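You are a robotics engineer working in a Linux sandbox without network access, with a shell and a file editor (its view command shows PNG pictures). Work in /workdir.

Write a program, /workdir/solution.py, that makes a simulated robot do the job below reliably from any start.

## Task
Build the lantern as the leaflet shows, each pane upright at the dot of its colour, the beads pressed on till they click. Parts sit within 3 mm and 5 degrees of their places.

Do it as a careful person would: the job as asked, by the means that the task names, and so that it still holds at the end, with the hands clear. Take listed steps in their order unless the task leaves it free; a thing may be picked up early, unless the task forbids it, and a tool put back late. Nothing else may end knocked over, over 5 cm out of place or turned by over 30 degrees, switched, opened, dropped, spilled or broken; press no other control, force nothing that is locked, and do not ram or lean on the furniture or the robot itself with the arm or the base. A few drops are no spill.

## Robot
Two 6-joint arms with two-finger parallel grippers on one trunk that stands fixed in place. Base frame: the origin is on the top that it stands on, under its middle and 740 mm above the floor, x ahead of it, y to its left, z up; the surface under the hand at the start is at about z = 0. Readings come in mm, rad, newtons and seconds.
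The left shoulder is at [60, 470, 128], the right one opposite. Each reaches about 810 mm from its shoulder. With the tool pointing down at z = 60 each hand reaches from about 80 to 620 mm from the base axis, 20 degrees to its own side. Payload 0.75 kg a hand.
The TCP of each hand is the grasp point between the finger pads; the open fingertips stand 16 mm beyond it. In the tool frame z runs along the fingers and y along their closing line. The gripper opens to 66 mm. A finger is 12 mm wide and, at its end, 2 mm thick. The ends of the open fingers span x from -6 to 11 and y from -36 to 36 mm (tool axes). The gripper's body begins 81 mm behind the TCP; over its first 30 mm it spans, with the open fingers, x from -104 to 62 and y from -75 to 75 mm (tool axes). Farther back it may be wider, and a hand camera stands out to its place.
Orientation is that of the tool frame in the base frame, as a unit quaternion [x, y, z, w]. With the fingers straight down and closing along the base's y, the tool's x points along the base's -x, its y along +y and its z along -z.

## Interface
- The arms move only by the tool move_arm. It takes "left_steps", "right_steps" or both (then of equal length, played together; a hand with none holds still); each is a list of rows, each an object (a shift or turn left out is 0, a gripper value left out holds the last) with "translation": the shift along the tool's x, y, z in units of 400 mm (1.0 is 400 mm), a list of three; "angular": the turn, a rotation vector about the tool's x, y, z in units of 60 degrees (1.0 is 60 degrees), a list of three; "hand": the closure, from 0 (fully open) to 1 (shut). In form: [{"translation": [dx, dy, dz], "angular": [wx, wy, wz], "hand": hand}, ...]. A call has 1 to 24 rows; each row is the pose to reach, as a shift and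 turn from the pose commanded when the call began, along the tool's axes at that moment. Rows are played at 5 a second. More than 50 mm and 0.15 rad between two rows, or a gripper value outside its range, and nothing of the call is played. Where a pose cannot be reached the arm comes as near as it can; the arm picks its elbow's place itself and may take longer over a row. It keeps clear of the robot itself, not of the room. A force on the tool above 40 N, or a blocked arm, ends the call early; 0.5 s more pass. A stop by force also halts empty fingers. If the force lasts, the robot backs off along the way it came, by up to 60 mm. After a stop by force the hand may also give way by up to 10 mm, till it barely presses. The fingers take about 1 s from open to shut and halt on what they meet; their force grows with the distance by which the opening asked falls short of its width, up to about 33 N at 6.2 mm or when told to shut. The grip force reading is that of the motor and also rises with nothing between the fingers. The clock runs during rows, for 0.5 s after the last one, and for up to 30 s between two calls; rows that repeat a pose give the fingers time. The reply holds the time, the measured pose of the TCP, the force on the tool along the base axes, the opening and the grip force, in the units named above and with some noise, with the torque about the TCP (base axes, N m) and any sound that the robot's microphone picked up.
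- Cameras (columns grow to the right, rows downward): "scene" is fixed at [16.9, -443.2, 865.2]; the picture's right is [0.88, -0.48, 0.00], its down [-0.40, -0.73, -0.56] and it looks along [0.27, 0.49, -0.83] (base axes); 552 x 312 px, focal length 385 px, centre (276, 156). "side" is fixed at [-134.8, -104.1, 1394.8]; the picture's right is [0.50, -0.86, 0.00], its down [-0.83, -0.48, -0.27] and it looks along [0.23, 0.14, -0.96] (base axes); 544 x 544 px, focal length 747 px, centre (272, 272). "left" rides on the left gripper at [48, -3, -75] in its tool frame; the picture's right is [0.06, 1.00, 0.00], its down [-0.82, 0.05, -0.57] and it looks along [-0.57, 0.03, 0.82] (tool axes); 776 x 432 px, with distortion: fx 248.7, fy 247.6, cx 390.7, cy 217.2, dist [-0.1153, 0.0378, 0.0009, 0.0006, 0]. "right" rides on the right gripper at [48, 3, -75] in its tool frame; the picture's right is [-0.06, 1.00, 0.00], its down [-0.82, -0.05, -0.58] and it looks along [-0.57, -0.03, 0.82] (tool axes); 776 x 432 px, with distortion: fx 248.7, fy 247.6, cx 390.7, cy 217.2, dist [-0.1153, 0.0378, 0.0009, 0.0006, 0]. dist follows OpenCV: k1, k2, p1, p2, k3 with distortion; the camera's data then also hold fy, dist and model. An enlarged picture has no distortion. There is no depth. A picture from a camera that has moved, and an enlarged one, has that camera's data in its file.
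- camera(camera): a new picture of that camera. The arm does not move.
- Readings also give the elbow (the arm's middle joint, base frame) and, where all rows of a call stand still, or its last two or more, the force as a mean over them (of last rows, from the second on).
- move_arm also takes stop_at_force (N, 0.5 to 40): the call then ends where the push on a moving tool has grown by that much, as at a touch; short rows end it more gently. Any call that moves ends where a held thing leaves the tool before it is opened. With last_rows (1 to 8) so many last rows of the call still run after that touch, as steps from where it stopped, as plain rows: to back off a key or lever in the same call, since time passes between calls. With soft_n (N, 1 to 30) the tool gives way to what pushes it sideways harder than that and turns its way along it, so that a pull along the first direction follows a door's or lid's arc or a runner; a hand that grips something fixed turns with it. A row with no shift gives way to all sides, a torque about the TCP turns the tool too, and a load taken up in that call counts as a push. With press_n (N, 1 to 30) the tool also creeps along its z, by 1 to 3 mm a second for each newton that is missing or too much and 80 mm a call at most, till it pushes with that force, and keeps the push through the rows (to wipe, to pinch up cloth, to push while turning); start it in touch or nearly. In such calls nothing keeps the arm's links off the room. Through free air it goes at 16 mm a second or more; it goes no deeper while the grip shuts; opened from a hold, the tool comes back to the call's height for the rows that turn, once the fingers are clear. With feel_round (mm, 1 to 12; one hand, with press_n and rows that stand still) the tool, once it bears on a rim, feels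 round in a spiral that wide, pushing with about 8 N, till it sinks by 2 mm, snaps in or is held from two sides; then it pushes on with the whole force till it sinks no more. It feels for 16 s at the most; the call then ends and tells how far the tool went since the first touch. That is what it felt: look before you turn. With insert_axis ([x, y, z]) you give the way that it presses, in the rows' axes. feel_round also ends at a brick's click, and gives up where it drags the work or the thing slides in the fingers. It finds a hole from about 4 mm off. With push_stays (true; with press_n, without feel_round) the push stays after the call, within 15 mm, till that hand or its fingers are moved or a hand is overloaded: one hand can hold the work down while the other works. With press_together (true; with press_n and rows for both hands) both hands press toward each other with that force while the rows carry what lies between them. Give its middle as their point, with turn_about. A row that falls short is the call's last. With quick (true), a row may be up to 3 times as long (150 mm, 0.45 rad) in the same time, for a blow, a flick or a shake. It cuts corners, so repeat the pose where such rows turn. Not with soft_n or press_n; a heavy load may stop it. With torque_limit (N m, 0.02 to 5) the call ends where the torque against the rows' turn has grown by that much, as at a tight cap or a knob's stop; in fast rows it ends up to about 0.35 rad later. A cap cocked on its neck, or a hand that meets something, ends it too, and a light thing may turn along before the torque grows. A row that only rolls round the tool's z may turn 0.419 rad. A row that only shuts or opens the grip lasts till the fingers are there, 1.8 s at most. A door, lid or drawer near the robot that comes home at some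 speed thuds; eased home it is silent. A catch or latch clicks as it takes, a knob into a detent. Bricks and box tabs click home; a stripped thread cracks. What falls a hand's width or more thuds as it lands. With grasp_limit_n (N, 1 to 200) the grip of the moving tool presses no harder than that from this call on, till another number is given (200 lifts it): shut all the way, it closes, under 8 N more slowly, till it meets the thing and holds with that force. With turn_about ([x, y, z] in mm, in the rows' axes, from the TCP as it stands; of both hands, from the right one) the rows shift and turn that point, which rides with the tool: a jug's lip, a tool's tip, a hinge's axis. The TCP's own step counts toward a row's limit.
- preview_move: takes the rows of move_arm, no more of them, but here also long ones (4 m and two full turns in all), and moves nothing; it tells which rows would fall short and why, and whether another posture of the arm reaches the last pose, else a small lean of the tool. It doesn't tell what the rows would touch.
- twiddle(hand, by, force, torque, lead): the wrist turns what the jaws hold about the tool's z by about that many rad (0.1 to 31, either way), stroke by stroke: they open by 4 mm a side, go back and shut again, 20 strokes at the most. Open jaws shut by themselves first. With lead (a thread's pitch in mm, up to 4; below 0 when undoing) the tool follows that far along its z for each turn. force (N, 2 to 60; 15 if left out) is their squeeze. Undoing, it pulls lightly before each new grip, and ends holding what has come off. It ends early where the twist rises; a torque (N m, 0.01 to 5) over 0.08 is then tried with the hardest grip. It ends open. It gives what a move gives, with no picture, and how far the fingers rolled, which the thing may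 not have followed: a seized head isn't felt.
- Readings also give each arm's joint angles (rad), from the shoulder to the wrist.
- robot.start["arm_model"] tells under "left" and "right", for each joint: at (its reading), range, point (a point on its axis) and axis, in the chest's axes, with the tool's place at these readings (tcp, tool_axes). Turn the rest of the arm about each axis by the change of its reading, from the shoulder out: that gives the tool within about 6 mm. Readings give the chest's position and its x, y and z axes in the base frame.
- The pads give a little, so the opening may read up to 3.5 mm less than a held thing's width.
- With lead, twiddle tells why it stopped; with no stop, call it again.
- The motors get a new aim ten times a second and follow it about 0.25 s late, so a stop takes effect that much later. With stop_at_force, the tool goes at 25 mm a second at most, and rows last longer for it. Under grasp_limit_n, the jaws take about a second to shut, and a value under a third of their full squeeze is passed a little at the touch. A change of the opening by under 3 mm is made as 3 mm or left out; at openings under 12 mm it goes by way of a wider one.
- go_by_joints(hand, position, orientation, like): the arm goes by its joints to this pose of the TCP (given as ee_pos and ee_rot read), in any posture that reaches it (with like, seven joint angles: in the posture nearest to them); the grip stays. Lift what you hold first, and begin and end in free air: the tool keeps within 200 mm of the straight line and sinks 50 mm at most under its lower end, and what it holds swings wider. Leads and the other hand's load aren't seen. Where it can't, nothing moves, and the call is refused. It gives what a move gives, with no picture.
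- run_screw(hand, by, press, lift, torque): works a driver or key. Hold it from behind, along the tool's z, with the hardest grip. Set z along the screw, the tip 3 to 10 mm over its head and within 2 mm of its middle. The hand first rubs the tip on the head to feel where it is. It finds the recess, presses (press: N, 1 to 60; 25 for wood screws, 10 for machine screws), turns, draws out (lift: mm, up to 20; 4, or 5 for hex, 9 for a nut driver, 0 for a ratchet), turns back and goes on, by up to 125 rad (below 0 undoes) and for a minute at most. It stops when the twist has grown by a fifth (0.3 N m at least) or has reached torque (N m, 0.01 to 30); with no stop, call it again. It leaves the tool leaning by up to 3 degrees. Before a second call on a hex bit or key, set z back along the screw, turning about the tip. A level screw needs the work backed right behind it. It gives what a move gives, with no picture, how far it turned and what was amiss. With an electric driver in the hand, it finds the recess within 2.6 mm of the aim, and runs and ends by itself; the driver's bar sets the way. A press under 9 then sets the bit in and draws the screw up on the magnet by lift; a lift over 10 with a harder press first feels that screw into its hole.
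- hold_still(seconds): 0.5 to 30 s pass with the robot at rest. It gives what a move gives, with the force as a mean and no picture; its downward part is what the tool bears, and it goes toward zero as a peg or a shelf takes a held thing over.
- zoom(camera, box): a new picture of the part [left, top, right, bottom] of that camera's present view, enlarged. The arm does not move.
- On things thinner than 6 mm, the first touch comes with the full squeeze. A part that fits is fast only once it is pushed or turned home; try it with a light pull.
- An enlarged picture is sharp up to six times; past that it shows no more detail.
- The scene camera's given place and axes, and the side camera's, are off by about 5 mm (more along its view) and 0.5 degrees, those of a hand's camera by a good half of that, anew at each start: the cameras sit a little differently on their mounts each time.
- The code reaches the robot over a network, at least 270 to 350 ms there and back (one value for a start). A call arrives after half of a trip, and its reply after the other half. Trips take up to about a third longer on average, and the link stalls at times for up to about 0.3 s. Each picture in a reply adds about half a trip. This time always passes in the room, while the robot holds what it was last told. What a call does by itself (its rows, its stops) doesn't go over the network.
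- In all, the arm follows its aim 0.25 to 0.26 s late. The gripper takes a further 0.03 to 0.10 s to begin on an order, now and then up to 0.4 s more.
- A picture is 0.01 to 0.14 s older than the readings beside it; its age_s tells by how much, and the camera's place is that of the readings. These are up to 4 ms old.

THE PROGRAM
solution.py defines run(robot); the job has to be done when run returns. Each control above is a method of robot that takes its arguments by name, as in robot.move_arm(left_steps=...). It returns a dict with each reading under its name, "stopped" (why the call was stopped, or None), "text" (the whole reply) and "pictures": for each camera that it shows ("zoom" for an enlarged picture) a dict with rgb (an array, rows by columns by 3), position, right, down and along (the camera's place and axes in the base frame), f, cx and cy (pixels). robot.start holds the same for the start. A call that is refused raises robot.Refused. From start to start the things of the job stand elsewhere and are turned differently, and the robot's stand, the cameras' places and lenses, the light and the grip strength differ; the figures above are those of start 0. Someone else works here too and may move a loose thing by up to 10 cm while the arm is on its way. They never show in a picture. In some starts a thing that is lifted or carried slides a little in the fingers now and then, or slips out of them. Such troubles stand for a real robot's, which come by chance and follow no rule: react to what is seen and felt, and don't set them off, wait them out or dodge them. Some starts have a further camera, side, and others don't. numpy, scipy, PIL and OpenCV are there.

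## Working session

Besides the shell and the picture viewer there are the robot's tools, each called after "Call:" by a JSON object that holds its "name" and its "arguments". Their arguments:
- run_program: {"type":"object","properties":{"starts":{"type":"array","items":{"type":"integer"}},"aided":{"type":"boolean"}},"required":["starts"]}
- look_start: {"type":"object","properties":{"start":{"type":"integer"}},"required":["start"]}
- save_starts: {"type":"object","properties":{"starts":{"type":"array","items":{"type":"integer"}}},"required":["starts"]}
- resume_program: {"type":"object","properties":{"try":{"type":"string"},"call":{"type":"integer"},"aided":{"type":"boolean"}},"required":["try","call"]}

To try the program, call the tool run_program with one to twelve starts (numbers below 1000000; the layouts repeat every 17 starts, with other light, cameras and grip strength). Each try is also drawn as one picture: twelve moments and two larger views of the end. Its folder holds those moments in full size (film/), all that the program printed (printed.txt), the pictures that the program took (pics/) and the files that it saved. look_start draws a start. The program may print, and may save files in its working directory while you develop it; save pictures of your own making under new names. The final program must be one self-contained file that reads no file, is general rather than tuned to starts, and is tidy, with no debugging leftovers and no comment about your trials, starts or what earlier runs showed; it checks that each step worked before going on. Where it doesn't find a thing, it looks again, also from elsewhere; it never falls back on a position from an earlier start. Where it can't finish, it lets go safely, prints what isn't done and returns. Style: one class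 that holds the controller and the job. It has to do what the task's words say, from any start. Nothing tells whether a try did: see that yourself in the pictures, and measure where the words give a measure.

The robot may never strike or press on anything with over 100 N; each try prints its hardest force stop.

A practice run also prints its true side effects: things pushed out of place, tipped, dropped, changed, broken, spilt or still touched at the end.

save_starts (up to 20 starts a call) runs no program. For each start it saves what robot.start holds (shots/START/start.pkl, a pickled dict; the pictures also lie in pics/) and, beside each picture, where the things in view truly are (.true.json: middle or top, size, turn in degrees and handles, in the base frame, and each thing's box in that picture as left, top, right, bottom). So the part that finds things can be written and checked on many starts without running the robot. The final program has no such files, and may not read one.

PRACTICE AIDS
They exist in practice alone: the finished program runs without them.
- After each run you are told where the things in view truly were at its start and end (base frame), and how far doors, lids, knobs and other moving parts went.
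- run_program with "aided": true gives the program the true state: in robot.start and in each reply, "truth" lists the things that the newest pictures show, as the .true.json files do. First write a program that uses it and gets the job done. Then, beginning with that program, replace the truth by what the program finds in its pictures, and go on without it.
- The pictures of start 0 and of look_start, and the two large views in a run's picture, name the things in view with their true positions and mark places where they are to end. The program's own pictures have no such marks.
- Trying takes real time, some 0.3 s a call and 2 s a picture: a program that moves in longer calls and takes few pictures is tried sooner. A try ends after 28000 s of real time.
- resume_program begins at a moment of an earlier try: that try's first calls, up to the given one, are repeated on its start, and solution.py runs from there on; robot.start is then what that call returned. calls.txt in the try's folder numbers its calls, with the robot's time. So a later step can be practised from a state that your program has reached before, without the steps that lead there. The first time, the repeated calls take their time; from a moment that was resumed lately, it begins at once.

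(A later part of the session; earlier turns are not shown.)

```bash
cd /workdir; ls; ls src dev runs; cat src/a_head.py; cat src/b_shapes.py
```

```text
dev
m1.png
m2.png
m3.png
mont.py
pics
runs
shots
solution.py
src
start0
truth_all.txt
dev:
__pycache__
cal1.py
cal2.py
cal3.py
cal4.py
collect.py
data.py
lib0.py
meas1.py
meas2.py
vis0.py

runs:
002_start0
003_start0
004_start0
005_start0
005_start15
005_start3
005_start8
006_start0
006_start15
006_start8
007_start0
007_start15
008_start0
009_start0
009_start1
009_start10
009_start11
009_start2
009_start3
009_start4
009_start5
009_start6
009_start7
009_start8
009_start9
010_start0
010_start1
010_start2
010_start3

src:
__pycache__
a_head.py
b_shapes.py
c_vision.py
d_calib.py
"""Builds the lantern of the leaflet with two arms.

Lengths are in mm and angles in rad. Poses are 4 x 4 matrices in a frame that lies on the table
and nearly matches the robot's base frame. A thing's own frame is at the middle of its foot.
"""
import itertools
from types import SimpleNamespace

import cv2
import numpy as np
from scipy.ndimage import gaussian_filter1d
from scipy.optimize import least_squares
from scipy.spatial.transform import Rotation

HANDS = ("left", "right")
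OTHER = {"left": "right", "right": "left"}
X, Y, Z = 0, 1, 2
DEG = np.pi / 180
QUARTER = np.pi / 2
CORNERS = ((1, 1), (-1, 1), (-1, -1), (1, -1))


# ---------------------------------------------------------------- poses

def shift(x=0.0, y=0.0, z=0.0):
    """The pose (or poses, for arrays) of a plain shift."""
    by = np.stack(np.broadcast_arrays(x, y, z), axis=-1)
    pose = np.tile(np.eye(4), by.shape[:-1] + (1, 1))
    pose[..., :3, 3] = by
    return pose


def turn(axis, angle):
    """The pose (or poses, for an array) of a turn about X, Y or Z."""
    pose = np.tile(np.eye(4), np.shape(angle) + (1, 1))
    i, j = (axis + 1) % 3, (axis + 2) % 3
    pose[..., i, i] = pose[..., j, j] = np.cos(angle)
    pose[..., j, i] = np.sin(angle)
    pose[..., i, j] = -np.sin(angle)
    return pose


def frame(axes, origin):
    """The pose with these three axes, made square, at this origin."""
    pose = shift(*origin)
    pose[:3, :3] = Rotation.from_matrix(np.transpose(axes)).as_matrix()
    return pose


def twist(six):
    """The pose of a shift and a rotation vector."""
    pose = shift(*six[:3])
    pose[:3, :3] = Rotation.from_rotvec(six[3:]).as_matrix()
    return pose


def untwist(pose):
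    return np.r_[pose[:3, 3], Rotation.from_matrix(pose[:3, :3]).as_rotvec()]


def inv(pose):
    return np.linalg.inv(pose)


def apply(pose, points):
    """Points carried by a pose, or by each of several poses."""
    moved = np.atleast_2d(points) @ np.swapaxes(pose[..., :3, :3], -1, -2) + pose[..., None, :3, 3]
    return moved[..., 0, :] if np.ndim(points) == 1 else moved


def unit(vectors):
    return vectors / (np.linalg.norm(vectors, axis=-1, keepdims=True) + 1e-12)


def wrap(angle):
    return (angle + np.pi) % (2 * np.pi) - np.pi


# ---------------------------------------------------------------- arms
# An arm's six angles: bearing, rise of the upper arm, bend of the elbow, roll of the forearm,
# pitch of the wrist and roll of the tool. The elbow is kept up and the wrist pitched down.

def arm_frames(arm, angles):
    """The frames of the upper arm, the forearm and the tool."""
    a = np.moveaxis(np.asarray(angles, float), -1, 0)
    upper = arm.root @ turn(Z, a[0]) @ turn(Y, -a[1])
    fore = upper @ shift(arm.links[0]) @ turn(Y, -a[2])
    wrist = fore @ shift(arm.links[1]) @ turn(X, a[3]) @ turn(Y, a[4]) @ turn(X, a[5])
    return upper, fore, wrist @ shift(arm.links[2]) @ turn(Y, QUARTER)


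def tool_pose(arm, angles):
    return arm_frames(arm, angles)[2]


def arm_angles(arm, poses):
    """The angles that give these tool poses; NaN where they are too far away."""
    first, second, third = arm.links
    wrist = inv(arm.root) @ poses @ turn(Y, -QUARTER) @ shift(-third)
    x, y, z = np.moveaxis(wrist[..., :3, 3], -1, 0)
    with np.errstate(invalid="ignore"):
        bend = -np.arccos((x * x + y * y + z * z - first ** 2 - second ** 2) / (2 * first * second))
    bearing = np.arctan2(y, x)
    rise = np.arctan2(z, np.hypot(x, y)) - np.arctan2(second * np.sin(bend), first + second * np.cos(bend))
    rest = turn(Y, rise + bend) @ turn(Z, -bearing) @ wrist
    return np.stack([bearing, rise, bend, np.arctan2(rest[..., 1, 0], -rest[..., 2, 0]),
                     np.arccos(np.clip(rest[..., 0, 0], -1, 1)),
                     np.arctan2(rest[..., 0, 1], rest[..., 0, 2])], axis=-1)


def nominal_arm(start, hand):
    """Shoulder, link lengths and ranges from the robot's own model."""
    model = start["arm_model"][hand]
    chest = frame(start["chest axes"], start["chest position"])
    joints = [0, 1, 3, 4, 5, 6]
    shoulder, elbow, wrist, tcp = apply(chest, np.array([model["point"][i] for i in (1, 3, 5)] + [model["tcp"]]))
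    arm = SimpleNamespace(root=shift(*shoulder),
                          links=np.linalg.norm([elbow - shoulder, wrist - elbow, tcp - wrist], axis=1))
    angles = arm_angles(arm, chest @ frame(model["tool_axes"], model["tcp"]))
    back = inv(tool_pose(arm, angles))
    axes = np.array([untwist(tool_pose(arm, angles + 0.1 * step) @ back)[3:] for step in np.eye(6)])
    signs = np.sign(np.sum(axes * (np.array(model["axis"])[joints] @ chest[:3, :3].T), axis=1))
    spans = np.array(model["range"])[joints] - np.array(model["at"])[joints, None]
    arm.low, arm.high = np.sort(angles[:, None] + signs[:, None] * spans, axis=1).T
    return arm
from a_head import *
#<<<

# ---------------------------------------------------------------- shapes

PITCH = 42.0        # from the base's middle to a row of rods
DECK = 20.0         # top of the base plate
POST_TOP = 110.0
ROOF_TOP = 116.0
ROD_TIP = 124.0
DOT_OUT = 52.5      # from the base's middle to a dot
SLOTS = (-75.0, -25.0, 25.0, 75.0)
PANE_COLOURS = ("green", "blue", "red", "yellow")

# Hue and its play in degrees, then the ranges of saturation and of brightness (the table's is 1).
COLOURS = {
    "white": (0, 360, -1.0, 0.20, 1.30, 99.0),
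    "cream": (42, 16, 0.13, 0.40, 0.80, 99.0),
    "wood": (32, 7, 0.33, 0.72, 0.45, 99.0),
    "brown": (17, 10, 0.25, 0.72, 0.08, 1.45),
    "orange": (19, 9, 0.60, 9.0, 0.55, 99.0),
    "teal": (172, 16, 0.35, 9.0, 0.20, 99.0),
    "green": (115, 40, 0.22, 9.0, 0.20, 99.0),
    "blue": (222, 28, 0.25, 9.0, 0.20, 99.0),
    "red": (357, 14, 0.45, 9.0, 0.35, 99.0),
    "yellow": (44, 8, 0.55, 9.0, 0.45, 99.0),
    "robot": (0, 360, -1.0, 0.28, 0.001, 0.42),
    "table": (0, 360, -1.0, 0.16, 0.42, 2.20),
}


def circle(radius, z, at=(0, 0), count=32):
    angles = np.arange(count) * 2 * np.pi / count
    return np.c_[at[0] + radius * np.cos(angles), at[1] + radius * np.sin(angles), np.full(count, z)]


def oblong(half_x, half_y, z, at=(0, 0), corner=0.0):
    if not corner:
        return np.array([(at[0] + i * half_x, at[1] + j * half_y, z) for i, j in CORNERS], float)
    arcs = circle(corner, z, at, 12)[np.arange(4)[:, None] * 3 + np.arange(4) - 12]
    return np.vstack(arcs + oblong(half_x - corner, half_y - corner, 0)[:, None])


def box(half_x, half_y, bottom, top, at=(0, 0)):
    return np.array([(at[0] - half_x, at[1] - half_y, bottom), (at[0] + half_x, at[1] + half_y, top)], float)


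def edges(start, end, face, other_face, outward, sharp):
    """Rows of: both ends, the normals of both faces, the way out of the colour, and whether the
    edge shows even where it is no outline."""
    parts = np.broadcast_arrays(start, end, face, other_face, outward)
    return np.c_[np.concatenate(parts, axis=-1).reshape(-1, 15), np.full(parts[0].size // 3, sharp)]


def loft(rings, sharp_rings=(), sharp_sides=False, place=np.eye(4)):
    """The edges of a convex body through rings that are stacked along z."""
    rings = apply(place, np.array(rings))
    ahead = np.roll(rings, -1, axis=1)
    sides = unit(np.cross(ahead[1:] - rings[:-1], rings[1:] - ahead[:-1]))
    cap = np.broadcast_to(place[:3, 2], sides[:1].shape)
    faces = np.concatenate([-cap, sides, cap])
    behind = np.roll(sides, 1, axis=1)
    return np.vstack([edges(rings[:-1], rings[1:], sides, behind, sides + behind, sharp_sides)]
                     + [edges(rings[i], ahead[i], faces[i], faces[i + 1], faces[i] + faces[i + 1], i in sharp_rings)
                        for i in range(len(rings))])


def mark(ring, face=(0, 0, 1), filled=False):
    """A closed line on a face; filled, it is the outline of a patch of colour."""
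    ahead = np.roll(ring, -1, axis=0)
    return edges(ring, ahead, face, face, unit(np.cross(ahead - ring, face)) * filled, True)


def slab(half_x, half_y, height, bevel):
    """A plate with rounded edges."""
    angles = np.linspace(0, QUARTER, 4)
    rims = [(bevel * (1 - np.cos(a)), bevel * (1 - np.sin(a))) for a in angles[::-1]]
    rims += [(bevel * (1 - np.cos(a)), height - bevel * (1 - np.sin(a))) for a in angles]
    return loft([oblong(half_x - inset, half_y - inset, z, corner=bevel - inset + 0.1) for inset, z in rims])


def skin(boxes, spacing):
    """Points over the surfaces of boxes."""
    points = []
    for low, high in boxes:
        counts = np.ceil((high - low) / spacing).astype(int) + 1
        grid = np.array(list(itertools.product(*map(np.linspace, low, high, counts))))
        points.append(grid[np.any((grid == low) | (grid == high), axis=1)])
    return np.vstack(points)


def shape(lines, boxes, signs=(), symmetry=4, spacing=8.0):
    """lines: pairs of a colour and its edges. signs: what shows the thing from afar, as a weight,
    a colour and the points where that colour is (or, with a weight below 0, is not)."""
    return SimpleNamespace(edges=np.vstack([part for _, part in lines]),
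                           colours=np.concatenate([[colour] * len(part) for colour, part in lines]),
                           boxes=np.array(boxes), cloud=skin(boxes, spacing), signs=signs, symmetry=symmetry)


def base_shape():
    lines, boxes = [("white", slab(62, 62, DECK, 3.0))], [box(62, 62, 0, DECK), box(22, 22, DECK, DECK + 4.6)]
    for at in np.array(CORNERS) * PITCH:
        lines += [("wood", loft([oblong(4, 4, DECK, at), oblong(4, 4, 112, at), oblong(2.7, 2.7, 116, at)], (0,), True)),
                  ("wood", loft([circle(r, z, at, 16) for r, z in ((2.7, 116), (3, 121), (3, 123), (2, ROD_TIP))]))]
        boxes.append(box(4, 4, DECK, ROD_TIP, at))
    dots = circle(DOT_OUT, DECK, count=4)
    lines += [("dot", mark(circle(6, DECK, at, 24), filled=True)) for at in dots]
    signs = [(1.0, "white", oblong(56, 56, DECK, corner=12)), (-1.0, "white", oblong(80, 80, 10, corner=20)),
             (1.0, "dot", dots), (-1.0, "dot", circle(32, DECK, count=8)),
             (1.0, "wood", np.vstack([oblong(PITCH, PITCH, z) for z in (45, 100)]))]
    return shape(lines, boxes, signs)


def post_shape():
    lines = [loft([oblong(12, 12, 0), oblong(12, 12, 90)], (0, 1), True)]
    for z, face in ((0, -1), (90, 1)):
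        lines.append(mark(oblong(4.3, 4.3, z), (0, 0, face)))
        lines += [mark(apply(side, oblong(2.5, 2, z, (9.5, 0))), (0, 0, face))[:3] for side in turn(Z, np.arange(4) * QUARTER)]
    for side in turn(Z, np.arange(4) * QUARTER):
        lines.append(mark(apply(side, np.array([(12, 2, 0), (12, 2, 90), (12, -2, 90), (12, -2, 0)])), side[:3, 0])[::2])
    signs = [(1.0, "brown", np.vstack([circle(5, z, count=4) for z in (10, 45, 80)])),
             (-0.7, "brown", np.vstack([circle(32, z, count=8) for z in (10, 80)]))]
    return shape([("brown", np.vstack(lines))], [box(12, 12, 0, 90)], signs)


def roof_shape():
    holes = [mark(oblong(4.4, 4.4, 6, at)[::-1], filled=True) for at in np.array(CORNERS) * PITCH]
    lines = [("teal", np.vstack([loft([oblong(59, 59, 0), oblong(59, 59, 6)], (0, 1), True),
                                 loft([oblong(17, 17, 6), oblong(17, 17, 30)], (0,), True)] + holes)),
             ("white", loft([oblong(17, 17, 30), oblong(1, 1, 42)], (0,), True))]
    signs = [(1.0, "teal", oblong(52, 52, 6, corner=10)), (-1.0, "teal", oblong(74, 74, 6, corner=20))]
    return shape(lines, [box(59, 59, 0, 6), box(17, 17, 6, 33), box(8, 8, 33, 42)], signs)


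def light_shape():
    lines = [("cream", loft([circle(19, 0), circle(19, 15), circle(18, 16)])),
             ("wood", loft([circle(r, z, count=16) for r, z in ((3, 16), (4.8, 23), (0.6, 36))]))]
    signs = [(1.0, "cream", circle(12, 13, count=8)), (-1.0, "cream", circle(34, 8, count=12)),
             (0.3, "wood", circle(1, 25, count=1))]
    return shape(lines, [box(19, 19, 0, 16), box(4.8, 4.8, 16, 36)], signs, symmetry=24)


def bead_shape():
    lines = [("orange", loft([circle(r, z) for r, z in ((6.6, 0), (9, 4.2), (9, 14), (7, 18))], (3,)))]
    signs = [(1.0, "orange", circle(3, 9, count=4)), (-1.0, "orange", circle(20, 9, count=12))]
    return shape(lines, [box(9, 9, 0, 18)], signs, symmetry=24, spacing=6.0)


def pane_shape(colour):
    faces = [oblong(34.5, 44.5, z, corner=3.0) for z in (-1.5, 1.5)]
    lines = [(colour, loft(faces, (0, 1), place=shift(z=44.5) @ turn(X, QUARTER)))]
    return shape(lines, [box(34.5, 1.5, 0, 89)], symmetry=2, spacing=6.0)


def block_shape():
    between = np.array([(x, y, 18) for x in (-86, -50, 0, 50, 86) for y in (-30, 0, 30)])
    tops = np.array([(x, y, 80) for x in SLOTS for y in (-24, 24)])
    signs = [(1.0, "wood", between), (-1.0, "wood", oblong(110, 58, 10, corner=20)), (1.0, "dot", tops)]
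    return shape([("wood", slab(92, 40, 22, 2.0))], [box(92, 40, 0, 22)], signs, symmetry=2)


def leaflet_shape():
    """A sheet that leans back on its stand, with its frame at the middle of its lower edge."""
    lean = np.array([0, 140, 262]) / 297
    sheet = lambda across, up: np.array([(x, 0, 0) + s * lean for x in across for s in up])
    rim = sheet((210, -210), (0, 297))[[0, 1, 3, 2]]
    signs = [(1.0, "white", sheet((-195, -100, 0, 100, 195), (12, 150, 285))),
             (-1.0, "white", np.vstack([sheet((-235, 235), (12, 150, 285)), sheet((-150, 0, 150), (-25, 322))]))]
    steps = [box(210, 97 - 14 * i, 0, 53 * (i + 1), (0, 97 + 14 * i)) for i in range(5)]
    form = shape([("white", mark(rim, np.cross((1, 0, 0), lean), filled=True))], steps, signs, symmetry=1, spacing=500)
    form.cloud = np.vstack([sheet(np.linspace(-210, 210, 22), np.linspace(0, 297, 16)), skin(steps[-1:], 40)])
    return form
```

```bash
cd /workdir; cat src/c_vision.py; cat src/d_calib.py
```

```text
from b_shapes import *
#<<<

# ---------------------------------------------------------------- pictures

def make_view(picture, pose, balance):
    """A picture without distortion, with its colours relative to the table's grey."""
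    rgb, focal = picture["rgb"], picture["f"]
    centre = np.array([picture["cx"], picture["cy"]])
    if picture.get("dist") is not None:
        lens = np.array([[focal, 0, centre[0] - 0.5], [0, picture["fy"], centre[1] - 0.5], [0, 0, 1]])
        rgb = cv2.undistort(rgb, lens, np.array(picture["dist"]), None, np.where(lens == picture["fy"], focal, lens))
    image = rgb.astype(np.float32) / np.float32(balance)
    hsv = cv2.cvtColor(cv2.GaussianBlur(image, (0, 0), 0.8), cv2.COLOR_RGB2HSV)
    return SimpleNamespace(image=image, hsv=hsv, focal=focal, centre=centre, pose=pose, maps={}, tools={}, robot=[])


def table_grey(view):
    """The colour of the bare table, which is most of what lies between the arms."""
    pixels = project(view, np.array(list(itertools.product(range(0, 450, 10), range(-450, 450, 10), [0]))))
    colours = sample(view.image, pixels[None, inside(view, pixels)])[0]
    top, low = colours.max(axis=1), colours.min(axis=1)
    return np.median(colours[(top > 60) & (top - low < 0.25 * top)], axis=0)


def colour_map(view, colour):
    """How much each pixel looks like this colour, from 0 to 1."""
    if colour == "dot" and colour not in view.maps:
        view.maps[colour] = np.max([colour_map(view, name) for name in PANE_COLOURS], axis=0)
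    if colour not in view.maps:
        middle, play, pale, vivid, dark, bright = COLOURS[colour]
        hue, saturation, value = cv2.split(view.hsv)
        value = np.log(value + np.float32(0.01))
        margins = [(play - np.abs((hue - middle + 180) % 360 - 180)) / 6,
                   np.minimum(saturation - pale, vivid - saturation) / 0.12,
                   np.minimum(value - float(np.log(dark)), float(np.log(bright)) - value) / 0.45]
        view.maps[colour] = np.clip(0.5 + np.min(margins, axis=0), 0, 1)
    return view.maps[colour]


def project(view, points):
    local = apply(inv(view.pose), points)
    return view.centre + view.focal * local[..., :2] / np.maximum(local[..., 2:], 1.0)


def inside(view, pixels, rim=4):
    return np.all((pixels > rim) & (pixels < np.array(view.image.shape[1::-1]) - rim), axis=-1)


def sample(image, pixels):
    """An image's values at a two-dimensional array of pixel places."""
    return cv2.remap(image, (pixels - 0.5).astype(np.float32), None, cv2.INTER_LINEAR, borderMode=cv2.BORDER_REPLICATE)


def hidden(points, eye, pose, boxes, own=False):
    """Which points these boxes hide from the eye. A box doesn't hide its own skin."""
    back = inv(pose)
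    start = apply(back, points)[:, None]
    way = apply(back, eye) - start + 1e-9
    cuts = (boxes[:, 0] + 0.3 - start) / way, (boxes[:, 1] - 0.3 - start) / way
    hit = np.maximum(np.minimum(*cuts).max(axis=2), 0) < np.minimum(np.maximum(*cuts).min(axis=2), 1)
    if own:
        hit &= ~np.all((start > boxes[:, 0] - 0.3) & (start < boxes[:, 1] + 0.3), axis=2)
    return hit.any(axis=1)


def pose_of(thing, tools=None):
    """Where a thing is. It stands on the table, rides on another thing or is in a hand."""
    if thing.parent is None:
        return thing.local
    return (tools[thing.parent] if thing.parent in HANDS else pose_of(thing.parent, tools)) @ thing.local


def outline(view, thing, scene, most=300):
    """Points along those edges of a thing that the view should show."""
    pose, eye, rows = pose_of(thing, view.tools), view.pose[:3, 3], thing.shape.edges
    sight = apply(inv(pose), eye) - rows[:, :3]
    front, other = np.sum(sight * rows[:, 6:9], axis=1) > 0, np.sum(sight * rows[:, 9:12], axis=1) > 0
    index = np.flatnonzero(np.where(rows[:, 15] > 0, front | other, front ^ other))
    ends = project(view, apply(pose, rows[index, :6].reshape(-1, 2, 3)))
    lengths = np.minimum(np.linalg.norm(ends[:, 1] - ends[:, 0], axis=1), 1200) / 3 + 1e-9
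    places = np.interp(np.arange(0.5, lengths.sum()), np.r_[0, np.cumsum(lengths)], np.arange(len(index) + 1))
    index, part = index[places.astype(int)], places[:, None] % 1
    points = apply(pose, rows[index, :3] * (1 - part) + rows[index, 3:6] * part)
    keep = np.flatnonzero(inside(view, project(view, points)))
    keep = keep[::len(keep) // (2 * most) + 1]
    keep = keep[~hidden(points[keep], eye, pose, thing.shape.boxes, own=True)]
    for solid in view.robot + [(pose_of(t, view.tools), t.shape.boxes) for t in scene if t is not thing]:
        keep = keep[~hidden(points[keep], eye, *solid)]
    keep = keep[::len(keep) // most + 1]
    index, points = index[keep], points[keep]
    pixels = project(view, points)
    along = unit(project(view, points + 0.1 * unit(rows[index, 3:6] - rows[index, :3]) @ pose[:3, :3].T) - pixels)
    normals = along[:, ::-1] * (-1, 1)
    outward = np.sum(normals * (project(view, points + 0.1 * rows[index, 12:15] @ pose[:3, :3].T) - pixels), axis=1)
    painted = np.all(rows[index, 6:9] == rows[index, 9:12], axis=1)
    return SimpleNamespace(view=view, thing=thing, points=points, pixels=pixels,
                           normals=normals * np.where(outward < 0, -1, 1)[:, None], colours=thing.shape.colours[index],
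                           outer=((front ^ other)[index] | painted) & np.any(rows[index, 12:15] != 0, axis=1))


def colour_step(line, moves, level, reach):
    """How much of their colour lies inside and outside the points of an outline, for each of
    several ways to move them. The picture is halved level times."""
    sides = np.zeros((2,) + moves.shape[:2])
    for colour in np.unique(line.colours):
        image, rows = colour_map(line.view, colour), line.colours == colour
        for step in range(1, level + 1):
            if (colour, step) not in line.view.maps:
                line.view.maps[colour, step] = cv2.pyrDown(image)
            image = line.view.maps[colour, step]
        pixels = (line.pixels[rows] + moves[:, rows] - 0.5) / 2 ** level + 0.5
        sides[:, :, rows] = [sample(image, pixels + side * reach * line.normals[rows]) for side in (-1, 1)]
    return sides


def edge_candidates(line, reach, count=3):
    """The offsets in pixels of the clearest edges across each point, and how well each would do."""
    steps = np.arange(-reach - 3, reach + 3.1, 0.5)
    across = line.pixels[:, None] + steps[:, None] * line.normals[:, None]
    along = line.normals[:, None, ::-1] * (-1, 1)
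    profile = np.mean([sample(line.view.image, across + side * along) for side in (-1.5, 0, 1.5)], axis=0)
    slope = np.linalg.norm(gaussian_filter1d(profile, 1.4, axis=1, order=1), axis=2)
    slope /= profile.mean(axis=2) + 0.4
    middle = slope[:, 1:-1]
    peaks = middle * ((middle > slope[:, :-2]) & (middle >= slope[:, 2:]) & (np.abs(steps[1:-1]) <= reach))
    best = np.argsort(-peaks, axis=1)[:, :count]
    before, peak, after = (np.take_along_axis(slope, best + i, axis=1) for i in range(3))
    offsets = steps[best + 1] + 0.25 * np.clip((before - after) / np.minimum(before - 2 * peak + after, -1e-9), -1, 1)
    within = colour_step(line, offsets.T[..., None] * line.normals, 0, 2.5)[0].T
    return offsets, np.clip(np.take_along_axis(peaks, best, axis=1) / 0.025 - 0.2, 0, 1) * (0.25 + 0.75 * within)


# ---------------------------------------------------------------- fitting
# An unknown is a thing or a view whose pose may be off by a play: six standard deviations, of
# shifts and turns in the axes of whatever carries it.

def pivot(unknown, view):
    """The frame in which an unknown's play is meant."""
    if hasattr(unknown, "image"):
        return unknown.pose
    carrier = pose_of(unknown, view.tools) @ inv(unknown.local)
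    return carrier if unknown.parent in HANDS else carrier @ shift(*unknown.local[:3, 3])


def nudge(unknown, six):
    if hasattr(unknown, "image"):
        unknown.pose = unknown.pose @ twist(six)
    else:
        about = np.eye(4) if unknown.parent in HANDS else shift(*unknown.local[:3, 3])
        unknown.local = about @ twist(six) @ inv(about) @ unknown.local


def rides_on(thing, carrier):
    return thing is carrier or (thing.parent not in (None,) + HANDS and rides_on(thing.parent, carrier))


def pixel_slopes(line, unknowns):
    """How the pixels of an outline move with each unknown, per unit of its play."""
    slopes = np.zeros((len(line.points), 2, len(unknowns), 6))
    for i, (unknown, play) in enumerate(unknowns):
        if unknown is line.view or rides_on(line.thing, unknown):
            about = pivot(unknown, line.view)
            axes = about[:3, :3].T[:, None] * (-1 if unknown is line.view else 1)
            turned = np.cross(axes, line.points - about[:3, 3])
            moves = np.concatenate([np.broadcast_to(axes, turned.shape), turned]) * np.reshape(play, (6, 1, 1))
            slopes[:, :, i] = np.moveaxis(project(line.view, line.points + 1e-3 * moves) - line.pixels, 0, -1) * 1e3
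    return slopes.reshape(len(line.points), 2, 6 * len(unknowns))


def outlines(views, unknowns, scene, most):
    things = [t for t in scene if any(rides_on(t, unknown) for unknown, _ in unknowns)]
    lines = [outline(view, thing, scene, most) for view in views for thing in things]
    return [line for line in lines if line.outer.sum() > 3]


def seek(views, unknown, play, scene, thing=None):
    """Moves one unknown, within its play, to where the outlines best part the colours."""
    lines = outlines(views, [(thing or unknown, play)], scene, 120)
    if not lines:
        return
    slopes = [pixel_slopes(line, [(unknown, play)]) for line in lines]
    across = np.vstack([np.einsum("np,npk->nk", line.normals, s) for line, s in zip(lines, slopes)])
    spread, ways = np.linalg.eigh(across.T @ across / len(across))
    spread = np.sqrt(np.maximum(spread, 1e-9))
    rng = np.random.default_rng(0)
    tries = np.vstack([np.zeros(6), rng.normal(0, 1.3, (900, 6))])
    top = int(np.clip(np.log2(spread[-1] / 3), 1, 4))
    for level in [top] + list(range(top, 0, -1)) + [1]:
        gain = sum(np.subtract(*colour_step(line, np.moveaxis(s @ tries.T, -1, 0), level, 1.2)) @ line.outer
                   for line, s in zip(lines, slopes)) / sum(line.outer.sum() for line in lines)
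        best = tries[np.argsort(0.003 * np.sum(tries ** 2, axis=1) - gain)[:12]]
        jitter = rng.normal(size=(300, 6)) * np.minimum(0.5, 0.6 * 2 ** level / spread) * rng.uniform(0.2, 1, (300, 1))
        tries = np.vstack([best, best[np.arange(300) % 12] + jitter @ ways.T])
    nudge(unknown, best[0] * play)


def refine(views, unknowns, scene, reaches=(6, 3, 2)):
    """Fits the unknowns to the edges in the views. Returns, for each thing seen, the share of its
    outline that was found and the number of points looked at."""
    total, shares = np.zeros(6 * len(unknowns)), {}
    things = [(unknown, play) for unknown, play in unknowns if not hasattr(unknown, "image")]
    for reach in reaches:
        lines = outlines(views, things, scene, 300)
        if not lines:
            return {}
        slopes = np.vstack([np.einsum("np,npk->nk", line.normals, pixel_slopes(line, unknowns)) for line in lines])
        offsets, merits = map(np.vstack, zip(*(edge_candidates(line, reach) for line in lines)))
        step, rows = np.zeros_like(total), np.arange(len(slopes))
        for scale in np.geomspace(reach, max(0.6, reach / 4), 6):
            weights = merits * np.exp(-0.5 * ((offsets - (slopes @ step)[:, None]) / scale) ** 2)
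            choice = weights.argmax(axis=1)
            weighted = slopes.T * weights[rows, choice] / max(1.0, scale) ** 2
            step = np.linalg.solve(weighted @ slopes + np.eye(len(step)), weighted @ offsets[rows, choice] - total)
        total += step
        for (unknown, play), six in zip(unknowns, step.reshape(-1, 6)):
            nudge(unknown, six * play)
    found = (merits * (np.abs(offsets - (slopes @ step)[:, None]) < 1.2)).max(axis=1) > 0.35
    for line, hits in zip(lines, np.split(found, np.cumsum([len(line.points) for line in lines]))):
        shares.setdefault(id(line.thing), []).extend(hits[line.outer])
    return {key: (np.mean(hits), len(hits)) for key, hits in shares.items()}


# ---------------------------------------------------------------- finding things on the table

CELL = 4.0
GRID_FROM, GRID_SIZE = np.array([-260.0, -760.0]), (270, 380)


def evidence(views, colour, z, known):
    """A map of the plane at height z: how much the views agree on this colour there."""
    if (colour, z) not in known:
        total = weight = 0
        for view in views:
            rays = inv(view.pose)[:3] @ [[CELL, 0, GRID_FROM[0]], [0, CELL, GRID_FROM[1]], [0, 0, z], [0, 0, 1]]
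            lens = np.array([[view.focal, 0, view.centre[0] - 0.5], [0, view.focal, view.centre[1] - 0.5], [0, 0, 1]])
            ahead = rays[2, 0] * np.arange(GRID_SIZE[0]) + rays[2, 1] * np.arange(GRID_SIZE[1])[:, None] + rays[2, 2] > 50
            found, free = (cv2.warpPerspective(image, lens @ rays, GRID_SIZE, flags=cv2.INTER_LINEAR | cv2.WARP_INVERSE_MAP)
                           for image in (colour_map(view, colour), 1 - colour_map(view, "robot")))
            total, weight = total + found * ahead, weight + np.maximum(found, free) * ahead
        known[colour, z] = (total / (weight + 0.3)).astype(np.float32)
    return known[colour, z]


def likely_places(views, form, count, known):
    """The best few places and turns for a shape on the table, as pairs of a score and a pose."""
    turns = turn(Z, np.arange(0, 360 / form.symmetry, 15 if form.symmetry > 1 else 10) * DEG)
    scores = np.zeros((len(turns),) + GRID_SIZE[::-1], np.float32)
    for score, turned in zip(scores, turns):
        for weight, colour, points in form.signs:
            for x, y, z in apply(turned, points):
                moved = np.array([[1, 0, -x / CELL], [0, 1, -y / CELL]])
                score += weight / len(points) * cv2.warpAffine(evidence(views, colour, round(z), known), moved, GRID_SIZE)
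    best = scores.max(axis=0) / sum(weight for weight, _, _ in form.signs if weight > 0)
    places, apart = [], int(max(16, 0.9 * np.abs(form.boxes[0, :, :2]).max()) / CELL)
    for _ in range(count):
        row, column = np.unravel_index(best.argmax(), best.shape)
        at = GRID_FROM + CELL * np.array([column, row])
        places.append((float(best[row, column]), shift(*at) @ turns[scores[:, row, column].argmax()]))
        cv2.circle(best, (int(column), int(row)), apart, -9, -1)
    return places
from c_vision import *
#<<<

# ---------------------------------------------------------------- calibration
# An arm's errors: six angle offsets, a twist of its foot and a twist of its camera's mount.

ERROR_PLAY = np.array([0.02, 0.015, 0.015, 0.05, 0.05, 0.05] + [5.0] * 3 + [0.012] * 3 + [4.0] * 3 + [0.006] * 3)


def corrected_arm(nominal, errors):
    return SimpleNamespace(root=nominal.root @ twist(errors[6:12]), links=nominal.links, offsets=errors[:6],
                           low=nominal.low + errors[:6], high=nominal.high + errors[:6],
                           camera=nominal.camera @ twist(errors[12:]))


def solve_errors(nominal, sightings, base_pose):
    """The errors of both arms and the base's pose that best explain how the base was seen. A
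    sighting is a hand, its angles as read and the base's pose in its camera. Also returns by how
    many mm each sighting is missed."""
    marks = np.vstack([oblong(60, 60, DECK), oblong(PITCH, PITCH, ROD_TIP)])
    hands = np.array([hand for hand, _, _ in sightings])
    angles = np.array([read for _, read, _ in sightings])
    seen = apply(np.array([pose for _, _, pose in sightings]), marks)

    def unpack(x):
        errors = {hand: six * ERROR_PLAY for hand, six in zip(HANDS, x[3:].reshape(2, -1))}
        return errors, base_pose @ shift(*x[:2] * 50) @ turn(Z, x[2] * 0.3)

    def misses(x):
        errors, base = unpack(x)
        expected = np.zeros_like(seen)
        for hand in HANDS:
            arm, rows = corrected_arm(nominal[hand], errors[hand]), hands == hand
            expected[rows] = apply(inv(tool_pose(arm, angles[rows] + arm.offsets) @ arm.camera) @ base, marks)
        return (expected - seen) * (1, 1, 0.4)

    x = np.zeros(3 + 2 * len(ERROR_PLAY))
    for loss, scale in (("linear", 1.0), ("cauchy", 3.0)):
        x = least_squares(lambda v: np.r_[misses(v).ravel() / 0.25, v], x, loss=loss, f_scale=scale, max_nfev=25).x
    return *unpack(x), np.sqrt(np.mean(np.sum(misses(x) ** 2, axis=2), axis=1))
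```

```bash
cd /workdir; cat dev/collect.py; cat dev/data.py; cat /tmp/t6.py; cat solution.py
```

```text
import sys,os,pickle,time; sys.path.insert(0,'/workdir/src')
from a_head import *
def reading(r,h):
    T=shift(*r[h+'_ee_pos']); T[:3,:3]=Rotation.from_quat(r[h+'_ee_rot']).as_matrix(); return T
def campose(p): return frame([p['right'],p['down'],p['along']],p['position'])
class D:
    def __init__(s,robot):
        s.robot=robot; s.r=robot.start; s.arm={h:nominal_arm(s.r,h) for h in HANDS}
        s.cmd={h:reading(s.r,h) for h in HANDS}; s.he={h:inv(s.cmd[h])@campose(s.r['pictures'][h]) for h in HANDS}
        s.info={c:{k:v for k,v in p.items() if k!='rgb'}|dict(shape=p['rgb'].shape) for c,p in s.r['pictures'].items()}
        s.log=[]; s.n=0; s.moves=[]
    def rows(s,h,Ts,hand=None,**k):
        for i in range(0,len(Ts),24):
            rows=[]
            for T in Ts[i:i+24]:
                v=untwist(inv(s.cmd[h])@T); rows.append(dict(translation=(v[:3]/400).tolist(),angular=(v[3:]/(np.pi/3)).tolist()))
                if hand is not None: rows[-1]['hand']=hand
            s.r=s.robot.move_arm(**{h+'_steps':rows},**k); s.cmd[h]=T.copy()
            s.moves.append((h,T.copy(),len(rows),{k:v for k,v in s.r.items() if k not in('pictures','text','truth')}))
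            if s.r['stopped']: print('STOP',s.r['stopped'])
    def q(s,h): return arm_angles(s.arm[h],s.cmd[h])
    def go(s,h,q,**k):
        a=s.arm[h]; q0=s.q(h)
        for n in range(1,100):
            T=tool_pose(a,np.linspace(q0,q,n+1)); d=np.array([untwist(x) for x in inv(T[:-1])@T[1:]])
            if np.linalg.norm(d[:,:3],axis=1).max()<48 and np.linalg.norm(d[:,3:],axis=1).max()<.145: break
        s.rows(h,list(T[1:])+[T[-1]],**k)
    def views(s,h,P,dists,els,rolls,zmin=270):
        a=s.arm[h]; az,el,d,ro=[x.ravel() for x in np.meshgrid(np.arange(0,360,15)*DEG,np.array(els)*DEG,dists,np.array(rolls)*DEG)]
        T=shift(*P)@turn(Z,az)@turn(Y,QUARTER+el)@shift(z=-d)@turn(Z,ro)@turn(Y,22*DEG)@shift(*-s.he[h][:3,3])
        q=arm_angles(a,T)
        ok=np.all((q>a.low+.15)&(q<a.high-.15),1)&(q[:,4]>.3)&(abs(q[:,3])<1.5)&(q[:,2]<-.25)
        low=apply(T,np.array([[0,0,16],[-104,0,-85],[62,0,-70],[0,75,-81],[0,-75,-81.],[0,0,-200]]))
        ok&=(low[...,2].min(1)>np.where(low[...,0].max(1)>450,290,zmin))&((np.hypot(low[...,0],low[...,1]).min(1)>130)|(low[...,0].min(1)>100))&(low[...,0].min(1)>-50)
        return q[ok]
    def pic(s,c,tag,P=None,r=None,box=None):
        i=s.info[c]; H,W=i['shape'][:2]
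        if P is not None:
            T=reading(s.r,c)@s.he[c] if c in HANDS else campose(i); x=apply(inv(T),np.array(P,float))
            u=i['f']*x[:2]/x[2]+[i['cx'],i['cy']]; hh=np.clip(i['f']*r/x[2],H/12,H/2); hw=hh*W/H; u=np.clip(u,[hw,hh],[W-hw,H-hh]); box=[u[0]-hw,u[1]-hh,u[0]+hw,u[1]+hh]
        r=s.robot.camera(camera=c) if box is None else s.robot.zoom(camera=c,box=[float(b) for b in box])
        p=dict(r['pictures'][c if box is None else 'zoom']); rgb=p.pop('rgb'); s.n+=1
        name=f'p{s.n:03d}_{c}_{tag}.png'; cv2.imwrite(name,rgb[...,::-1])
        s.log.append(dict(name=name,cam=c,tag=tag,p=p,truth=r.get('truth'),read={h:reading(s.r,h) for h in HANDS},gap={h:s.r[h+'_finger_gap'] for h in HANDS}))
        return r.get('truth') or []
    def park(s,h):
        y=470 if h=='left' else -470
        s.go(h,arm_angles(s.arm[h],shift(280,y,330)@turn(Y,np.pi)))
    def save(s):
        st={k:v for k,v in s.robot.start.items() if k!='pictures'}
        pickle.dump(dict(start=st,info=s.info,he=s.he,log=s.log,moves=s.moves),open('log.pkl','wb'))
def spread(q,n,rng):
    out=[q[rng.integers(len(q))]]
    for _ in range(n-1): out.append(q[np.argmax(np.min([np.linalg.norm((q-o)*[2,1.5,1.5,1,1,.5],axis=1) for o in out],0))])
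    return sorted(out,key=lambda x:x[5])
def run(robot):
    d=D(robot); rng=np.random.default_rng(0); t0=time.time()
    for h in HANDS:
        d.go(h,arm_angles(d.arm[h],shift(z=320-d.cmd[h][2,3])@d.cmd[h]) if np.isfinite(arm_angles(d.arm[h],shift(z=320-d.cmd[h][2,3])@d.cmd[h])).all() else d.q(h)+[0,.3,0,0,0,0]); d.park(h)
    tr=d.pic('scene','wide'); get=lambda n:[t for t in tr if t['name']==n]
    H,W=d.info['scene']['shape'][:2]
    d.pic('scene','full',box=[0,0,W,H])
    d.pic('scene','mid',[250,0,0],330)
    B=get('lantern base')[0]['centre'][:2]
    d.pic('scene','base',B+[40],130)
    for h in HANDS:
        sg=1 if h=='left' else -1
        for q in spread(d.views(h,B+[45],[300,360,430],[40,55,70,82],[-70,-35,0,35,70],200),7,rng):
            d.go(h,q); t=d.pic(h,'cal',B+[45],140)
            b=[x for x in t if x['name']=='lantern base']
            if b: B=b[0]['centre'][:2]
        for x,y,az in((360,400,-15),(300,110,-55)):
            d.go(h,arm_angles(d.arm[h],shift(x,sg*y,350)@turn(Z,sg*az*DEG)@turn(Y,np.pi-42*DEG)@turn(Z,sg*160*DEG))); d.pic(h,'survey')
        for name,z,r in ((('grooved post',45,75),('lantern roof',10,105),('battery tea light',10,50)) if h=='left' else (('cap bead',9,40),('slotted block',45,125))):
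            t=min(get(name),key=lambda t:np.linalg.norm(t['centre']-d.arm[h].root[:3,3]),default=None)
            if t is None: continue
            P=t['centre'][:2]+[z]; q=d.views(h,P,[260,320,400],[45,60],[0],170)
            if len(q):
                mid=d.q(h); d.go(h,q[np.argmin(np.linalg.norm(q-mid,axis=1))]); d.pic(h,name.split()[-1],P,r)
        d.go(h,arm_angles(d.arm[h],shift(300,sg*300,380)@turn(Y,np.pi))); d.park(h)
    print('pictures',time.time()-t0); t0=time.time()
    if int(os.getcwd().split('start')[-1])%4==0:
        h='right'; d.moves.append('fine')
        T0=shift(250,-20,215)@turn(Z,60*DEG)@turn(Y,np.pi-15*DEG); q0=arm_angles(d.arm[h],T0); d.go(h,q0)
        for i in range(40):
            d.rows(h,[tool_pose(d.arm[h],q0+rng.normal(size=6)*[.002,.003,.003,.004,.004,.004]*(1 if i<25 else 3))])
            for k in range(3): d.rows(h,[d.cmd[h]]*(1,5,15)[k])
        print('fine',time.time()-t0,d.r['time'])
    d.save()
import sys,pickle,glob,time; sys.path[:0]=['/workdir/src','/workdir']
from c_vision import *
np.set_printoptions(precision=2,suppress=True,linewidth=200)
def campose(p): return frame([p['right'],p['down'],p['along']],p['position'])
def load(run):
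    L=pickle.load(open(f'/workdir/runs/{run}/log.pkl','rb'))
    for e in L['log']: e['p']['rgb']=cv2.imread(f'/workdir/runs/{run}/'+e['name'])[...,::-1].copy()
    L['bal']={c:table_grey(make_view(p,campose(p),1)) for c,i in L['info'].items() for p in [dict(i,rgb=cv2.imread(f'/workdir/runs/{run}/pics/000_{c}.png')[...,::-1])]}
    return L
def thing(kind,form,local,parent=None): return SimpleNamespace(kind=kind,shape=form,local=local,parent=parent)
def draw(view,things,scene=None,s=1,bal=110):
    im=cv2.resize(np.clip(view.image*bal,0,255).astype(np.uint8)[...,::-1],None,fx=s,fy=s,interpolation=cv2.INTER_CUBIC).copy()
    for t in things:
        l=outline(view,t,scene or things,600)
        for (x,y),o in zip(l.pixels*s,l.outer): cv2.circle(im,(int(x),int(y)),1,(0,255,0) if o else (255,0,255),-1)
    return im
from d_calib import *
def calviews(run,L=None):
    L=L or load(run); nom,err,bp=pickle.load(open(f'/workdir/runs/{run}/cal.pkl','rb')); V=[]
    for e in L['log']:
        h=e['cam']; T=campose(e['p'])
        if h in HANDS:
            a=corrected_arm(nom[h],err[h]); T=tool_pose(a,arm_angles(nom[h],T@inv(nom[h].camera))+a.offsets)@a.camera
        v=make_view(e['p'],T,L['bal'][h]); v.e=e; V.append(v)
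        v.frames={k:arm_frames(corrected_arm(nom[k],err[k]),arm_angles(nom[k],e['read'][k])+err[k][:6]) for k in HANDS}
    return L,V,bp
def truths(L):
    out={}
    for e in L['log']:
        for t in e['truth'] or []:
            if t['centre'] not in [x['centre'] for x in out.get(t['name'],[])]: out.setdefault(t['name'],[]).append(t)
    return out
import sys; sys.path.insert(0,'/workdir/dev')
from data import *
from mont import mont
F={'lantern base':(base_shape(),1),'grooved post':(post_shape(),4),'lantern roof':(roof_shape(),1),'battery tea light':(light_shape(),1),'cap bead':(bead_shape(),4),'slotted block':(block_shape(),1),'leaflet':(leaflet_shape(),1)}
ims=[]
for s in range(12):
    L,V,bp=calviews(f'009_start{s}'); T=truths(L); S=[v for v in V if v.e['tag']=='survey' or v.e['name'][:4]=='p003']; known={}; t0=time.time(); line=f'{s}'; things=[]
    for n,(form,k) in F.items():
        pl=likely_places(S,form,k+1,known); C=np.array([t['centre'][:2] for t in T.get(n,[dict(centre=[0,0])])])
        off=np.array([0,97.,0]) if n=='leaflet' else np.zeros(3)
        line+=' | '+n.split()[-1]+' '+' '.join(f'{sc:.2f}'+('' if np.linalg.norm(C-apply(P,off)[:2],axis=1).min()<(30 if n=='leaflet' else 14) else '!') for sc,P in pl)
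        things+=[thing(n,form,P) for sc,P in pl[:k]]
    print(line,round(time.time()-t0,1))
    if s in(1,5,10): ims+=[draw(v,things) for v in (S[0],S[2])]
mont(ims,'m1.png',2,776)
import sys; sys.path.insert(0,'/workdir/dev')
from collect import *
def run(robot):
    d=D(robot); h='right'; a=d.arm[h]; out=[]
    T0=shift(250,-20,215)@turn(Z,67*DEG)@turn(Y,np.pi-15*DEG); q0=arm_angles(a,T0); d.go(h,q0)
    d.r=robot.hold_still(seconds=30)
    def step(tag,dqs,**k):
        d.rows(h,[tool_pose(a,q0+np.array(dq)/1000) for dq in dqs],**k); out.append((tag,np.array(dqs[-1],float),reading(d.r,h),d.r['time']))
    z=np.zeros(6); I=np.eye(6); s=int(os.getcwd().split('start')[-1])
    step('rest',[z])
    for i in range(12): step('tiny',[z+I[5]*0.05*(i%2)])
    if s==0:
        for j in(0,2):
            for v in np.arange(1,41)*.5: step(f'ramp{j}',[I[j]*v])
            for v in 20-np.arange(1,21)*1.: step(f'back{j}',[I[j]*v])
    if s==1:
        for j in(4,3):
            for v in np.arange(1,31)*1.: step(f'ramp{j}',[I[j]*v])
            for v in 30-np.arange(1,16)*2.: step(f'back{j}',[I[j]*v])
    if s==2:
        for i in range(20): step('sh',[-I[1]*25,-I[1]*25]); step('sh',[I[1]*15,I[1]*15])
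        for i in range(10): step('shslow',[I[1]*v for v in np.linspace(15,-25,10)]); step('shslow',[I[1]*v for v in np.linspace(-25,15,10)])
    if s==3:
        for i in range(12): step('w',[I[0]*15,I[0]*15]); step('w',[-I[0]*15,-I[0]*15])
        for i in range(12): step('wslow',[I[0]*v for v in np.linspace(-15,15,12)]); step('wslow',[I[0]*v for v in np.linspace(15,-15,12)])
    pickle.dump((T0,q0,out,a),open('out.pkl','wb'))
```

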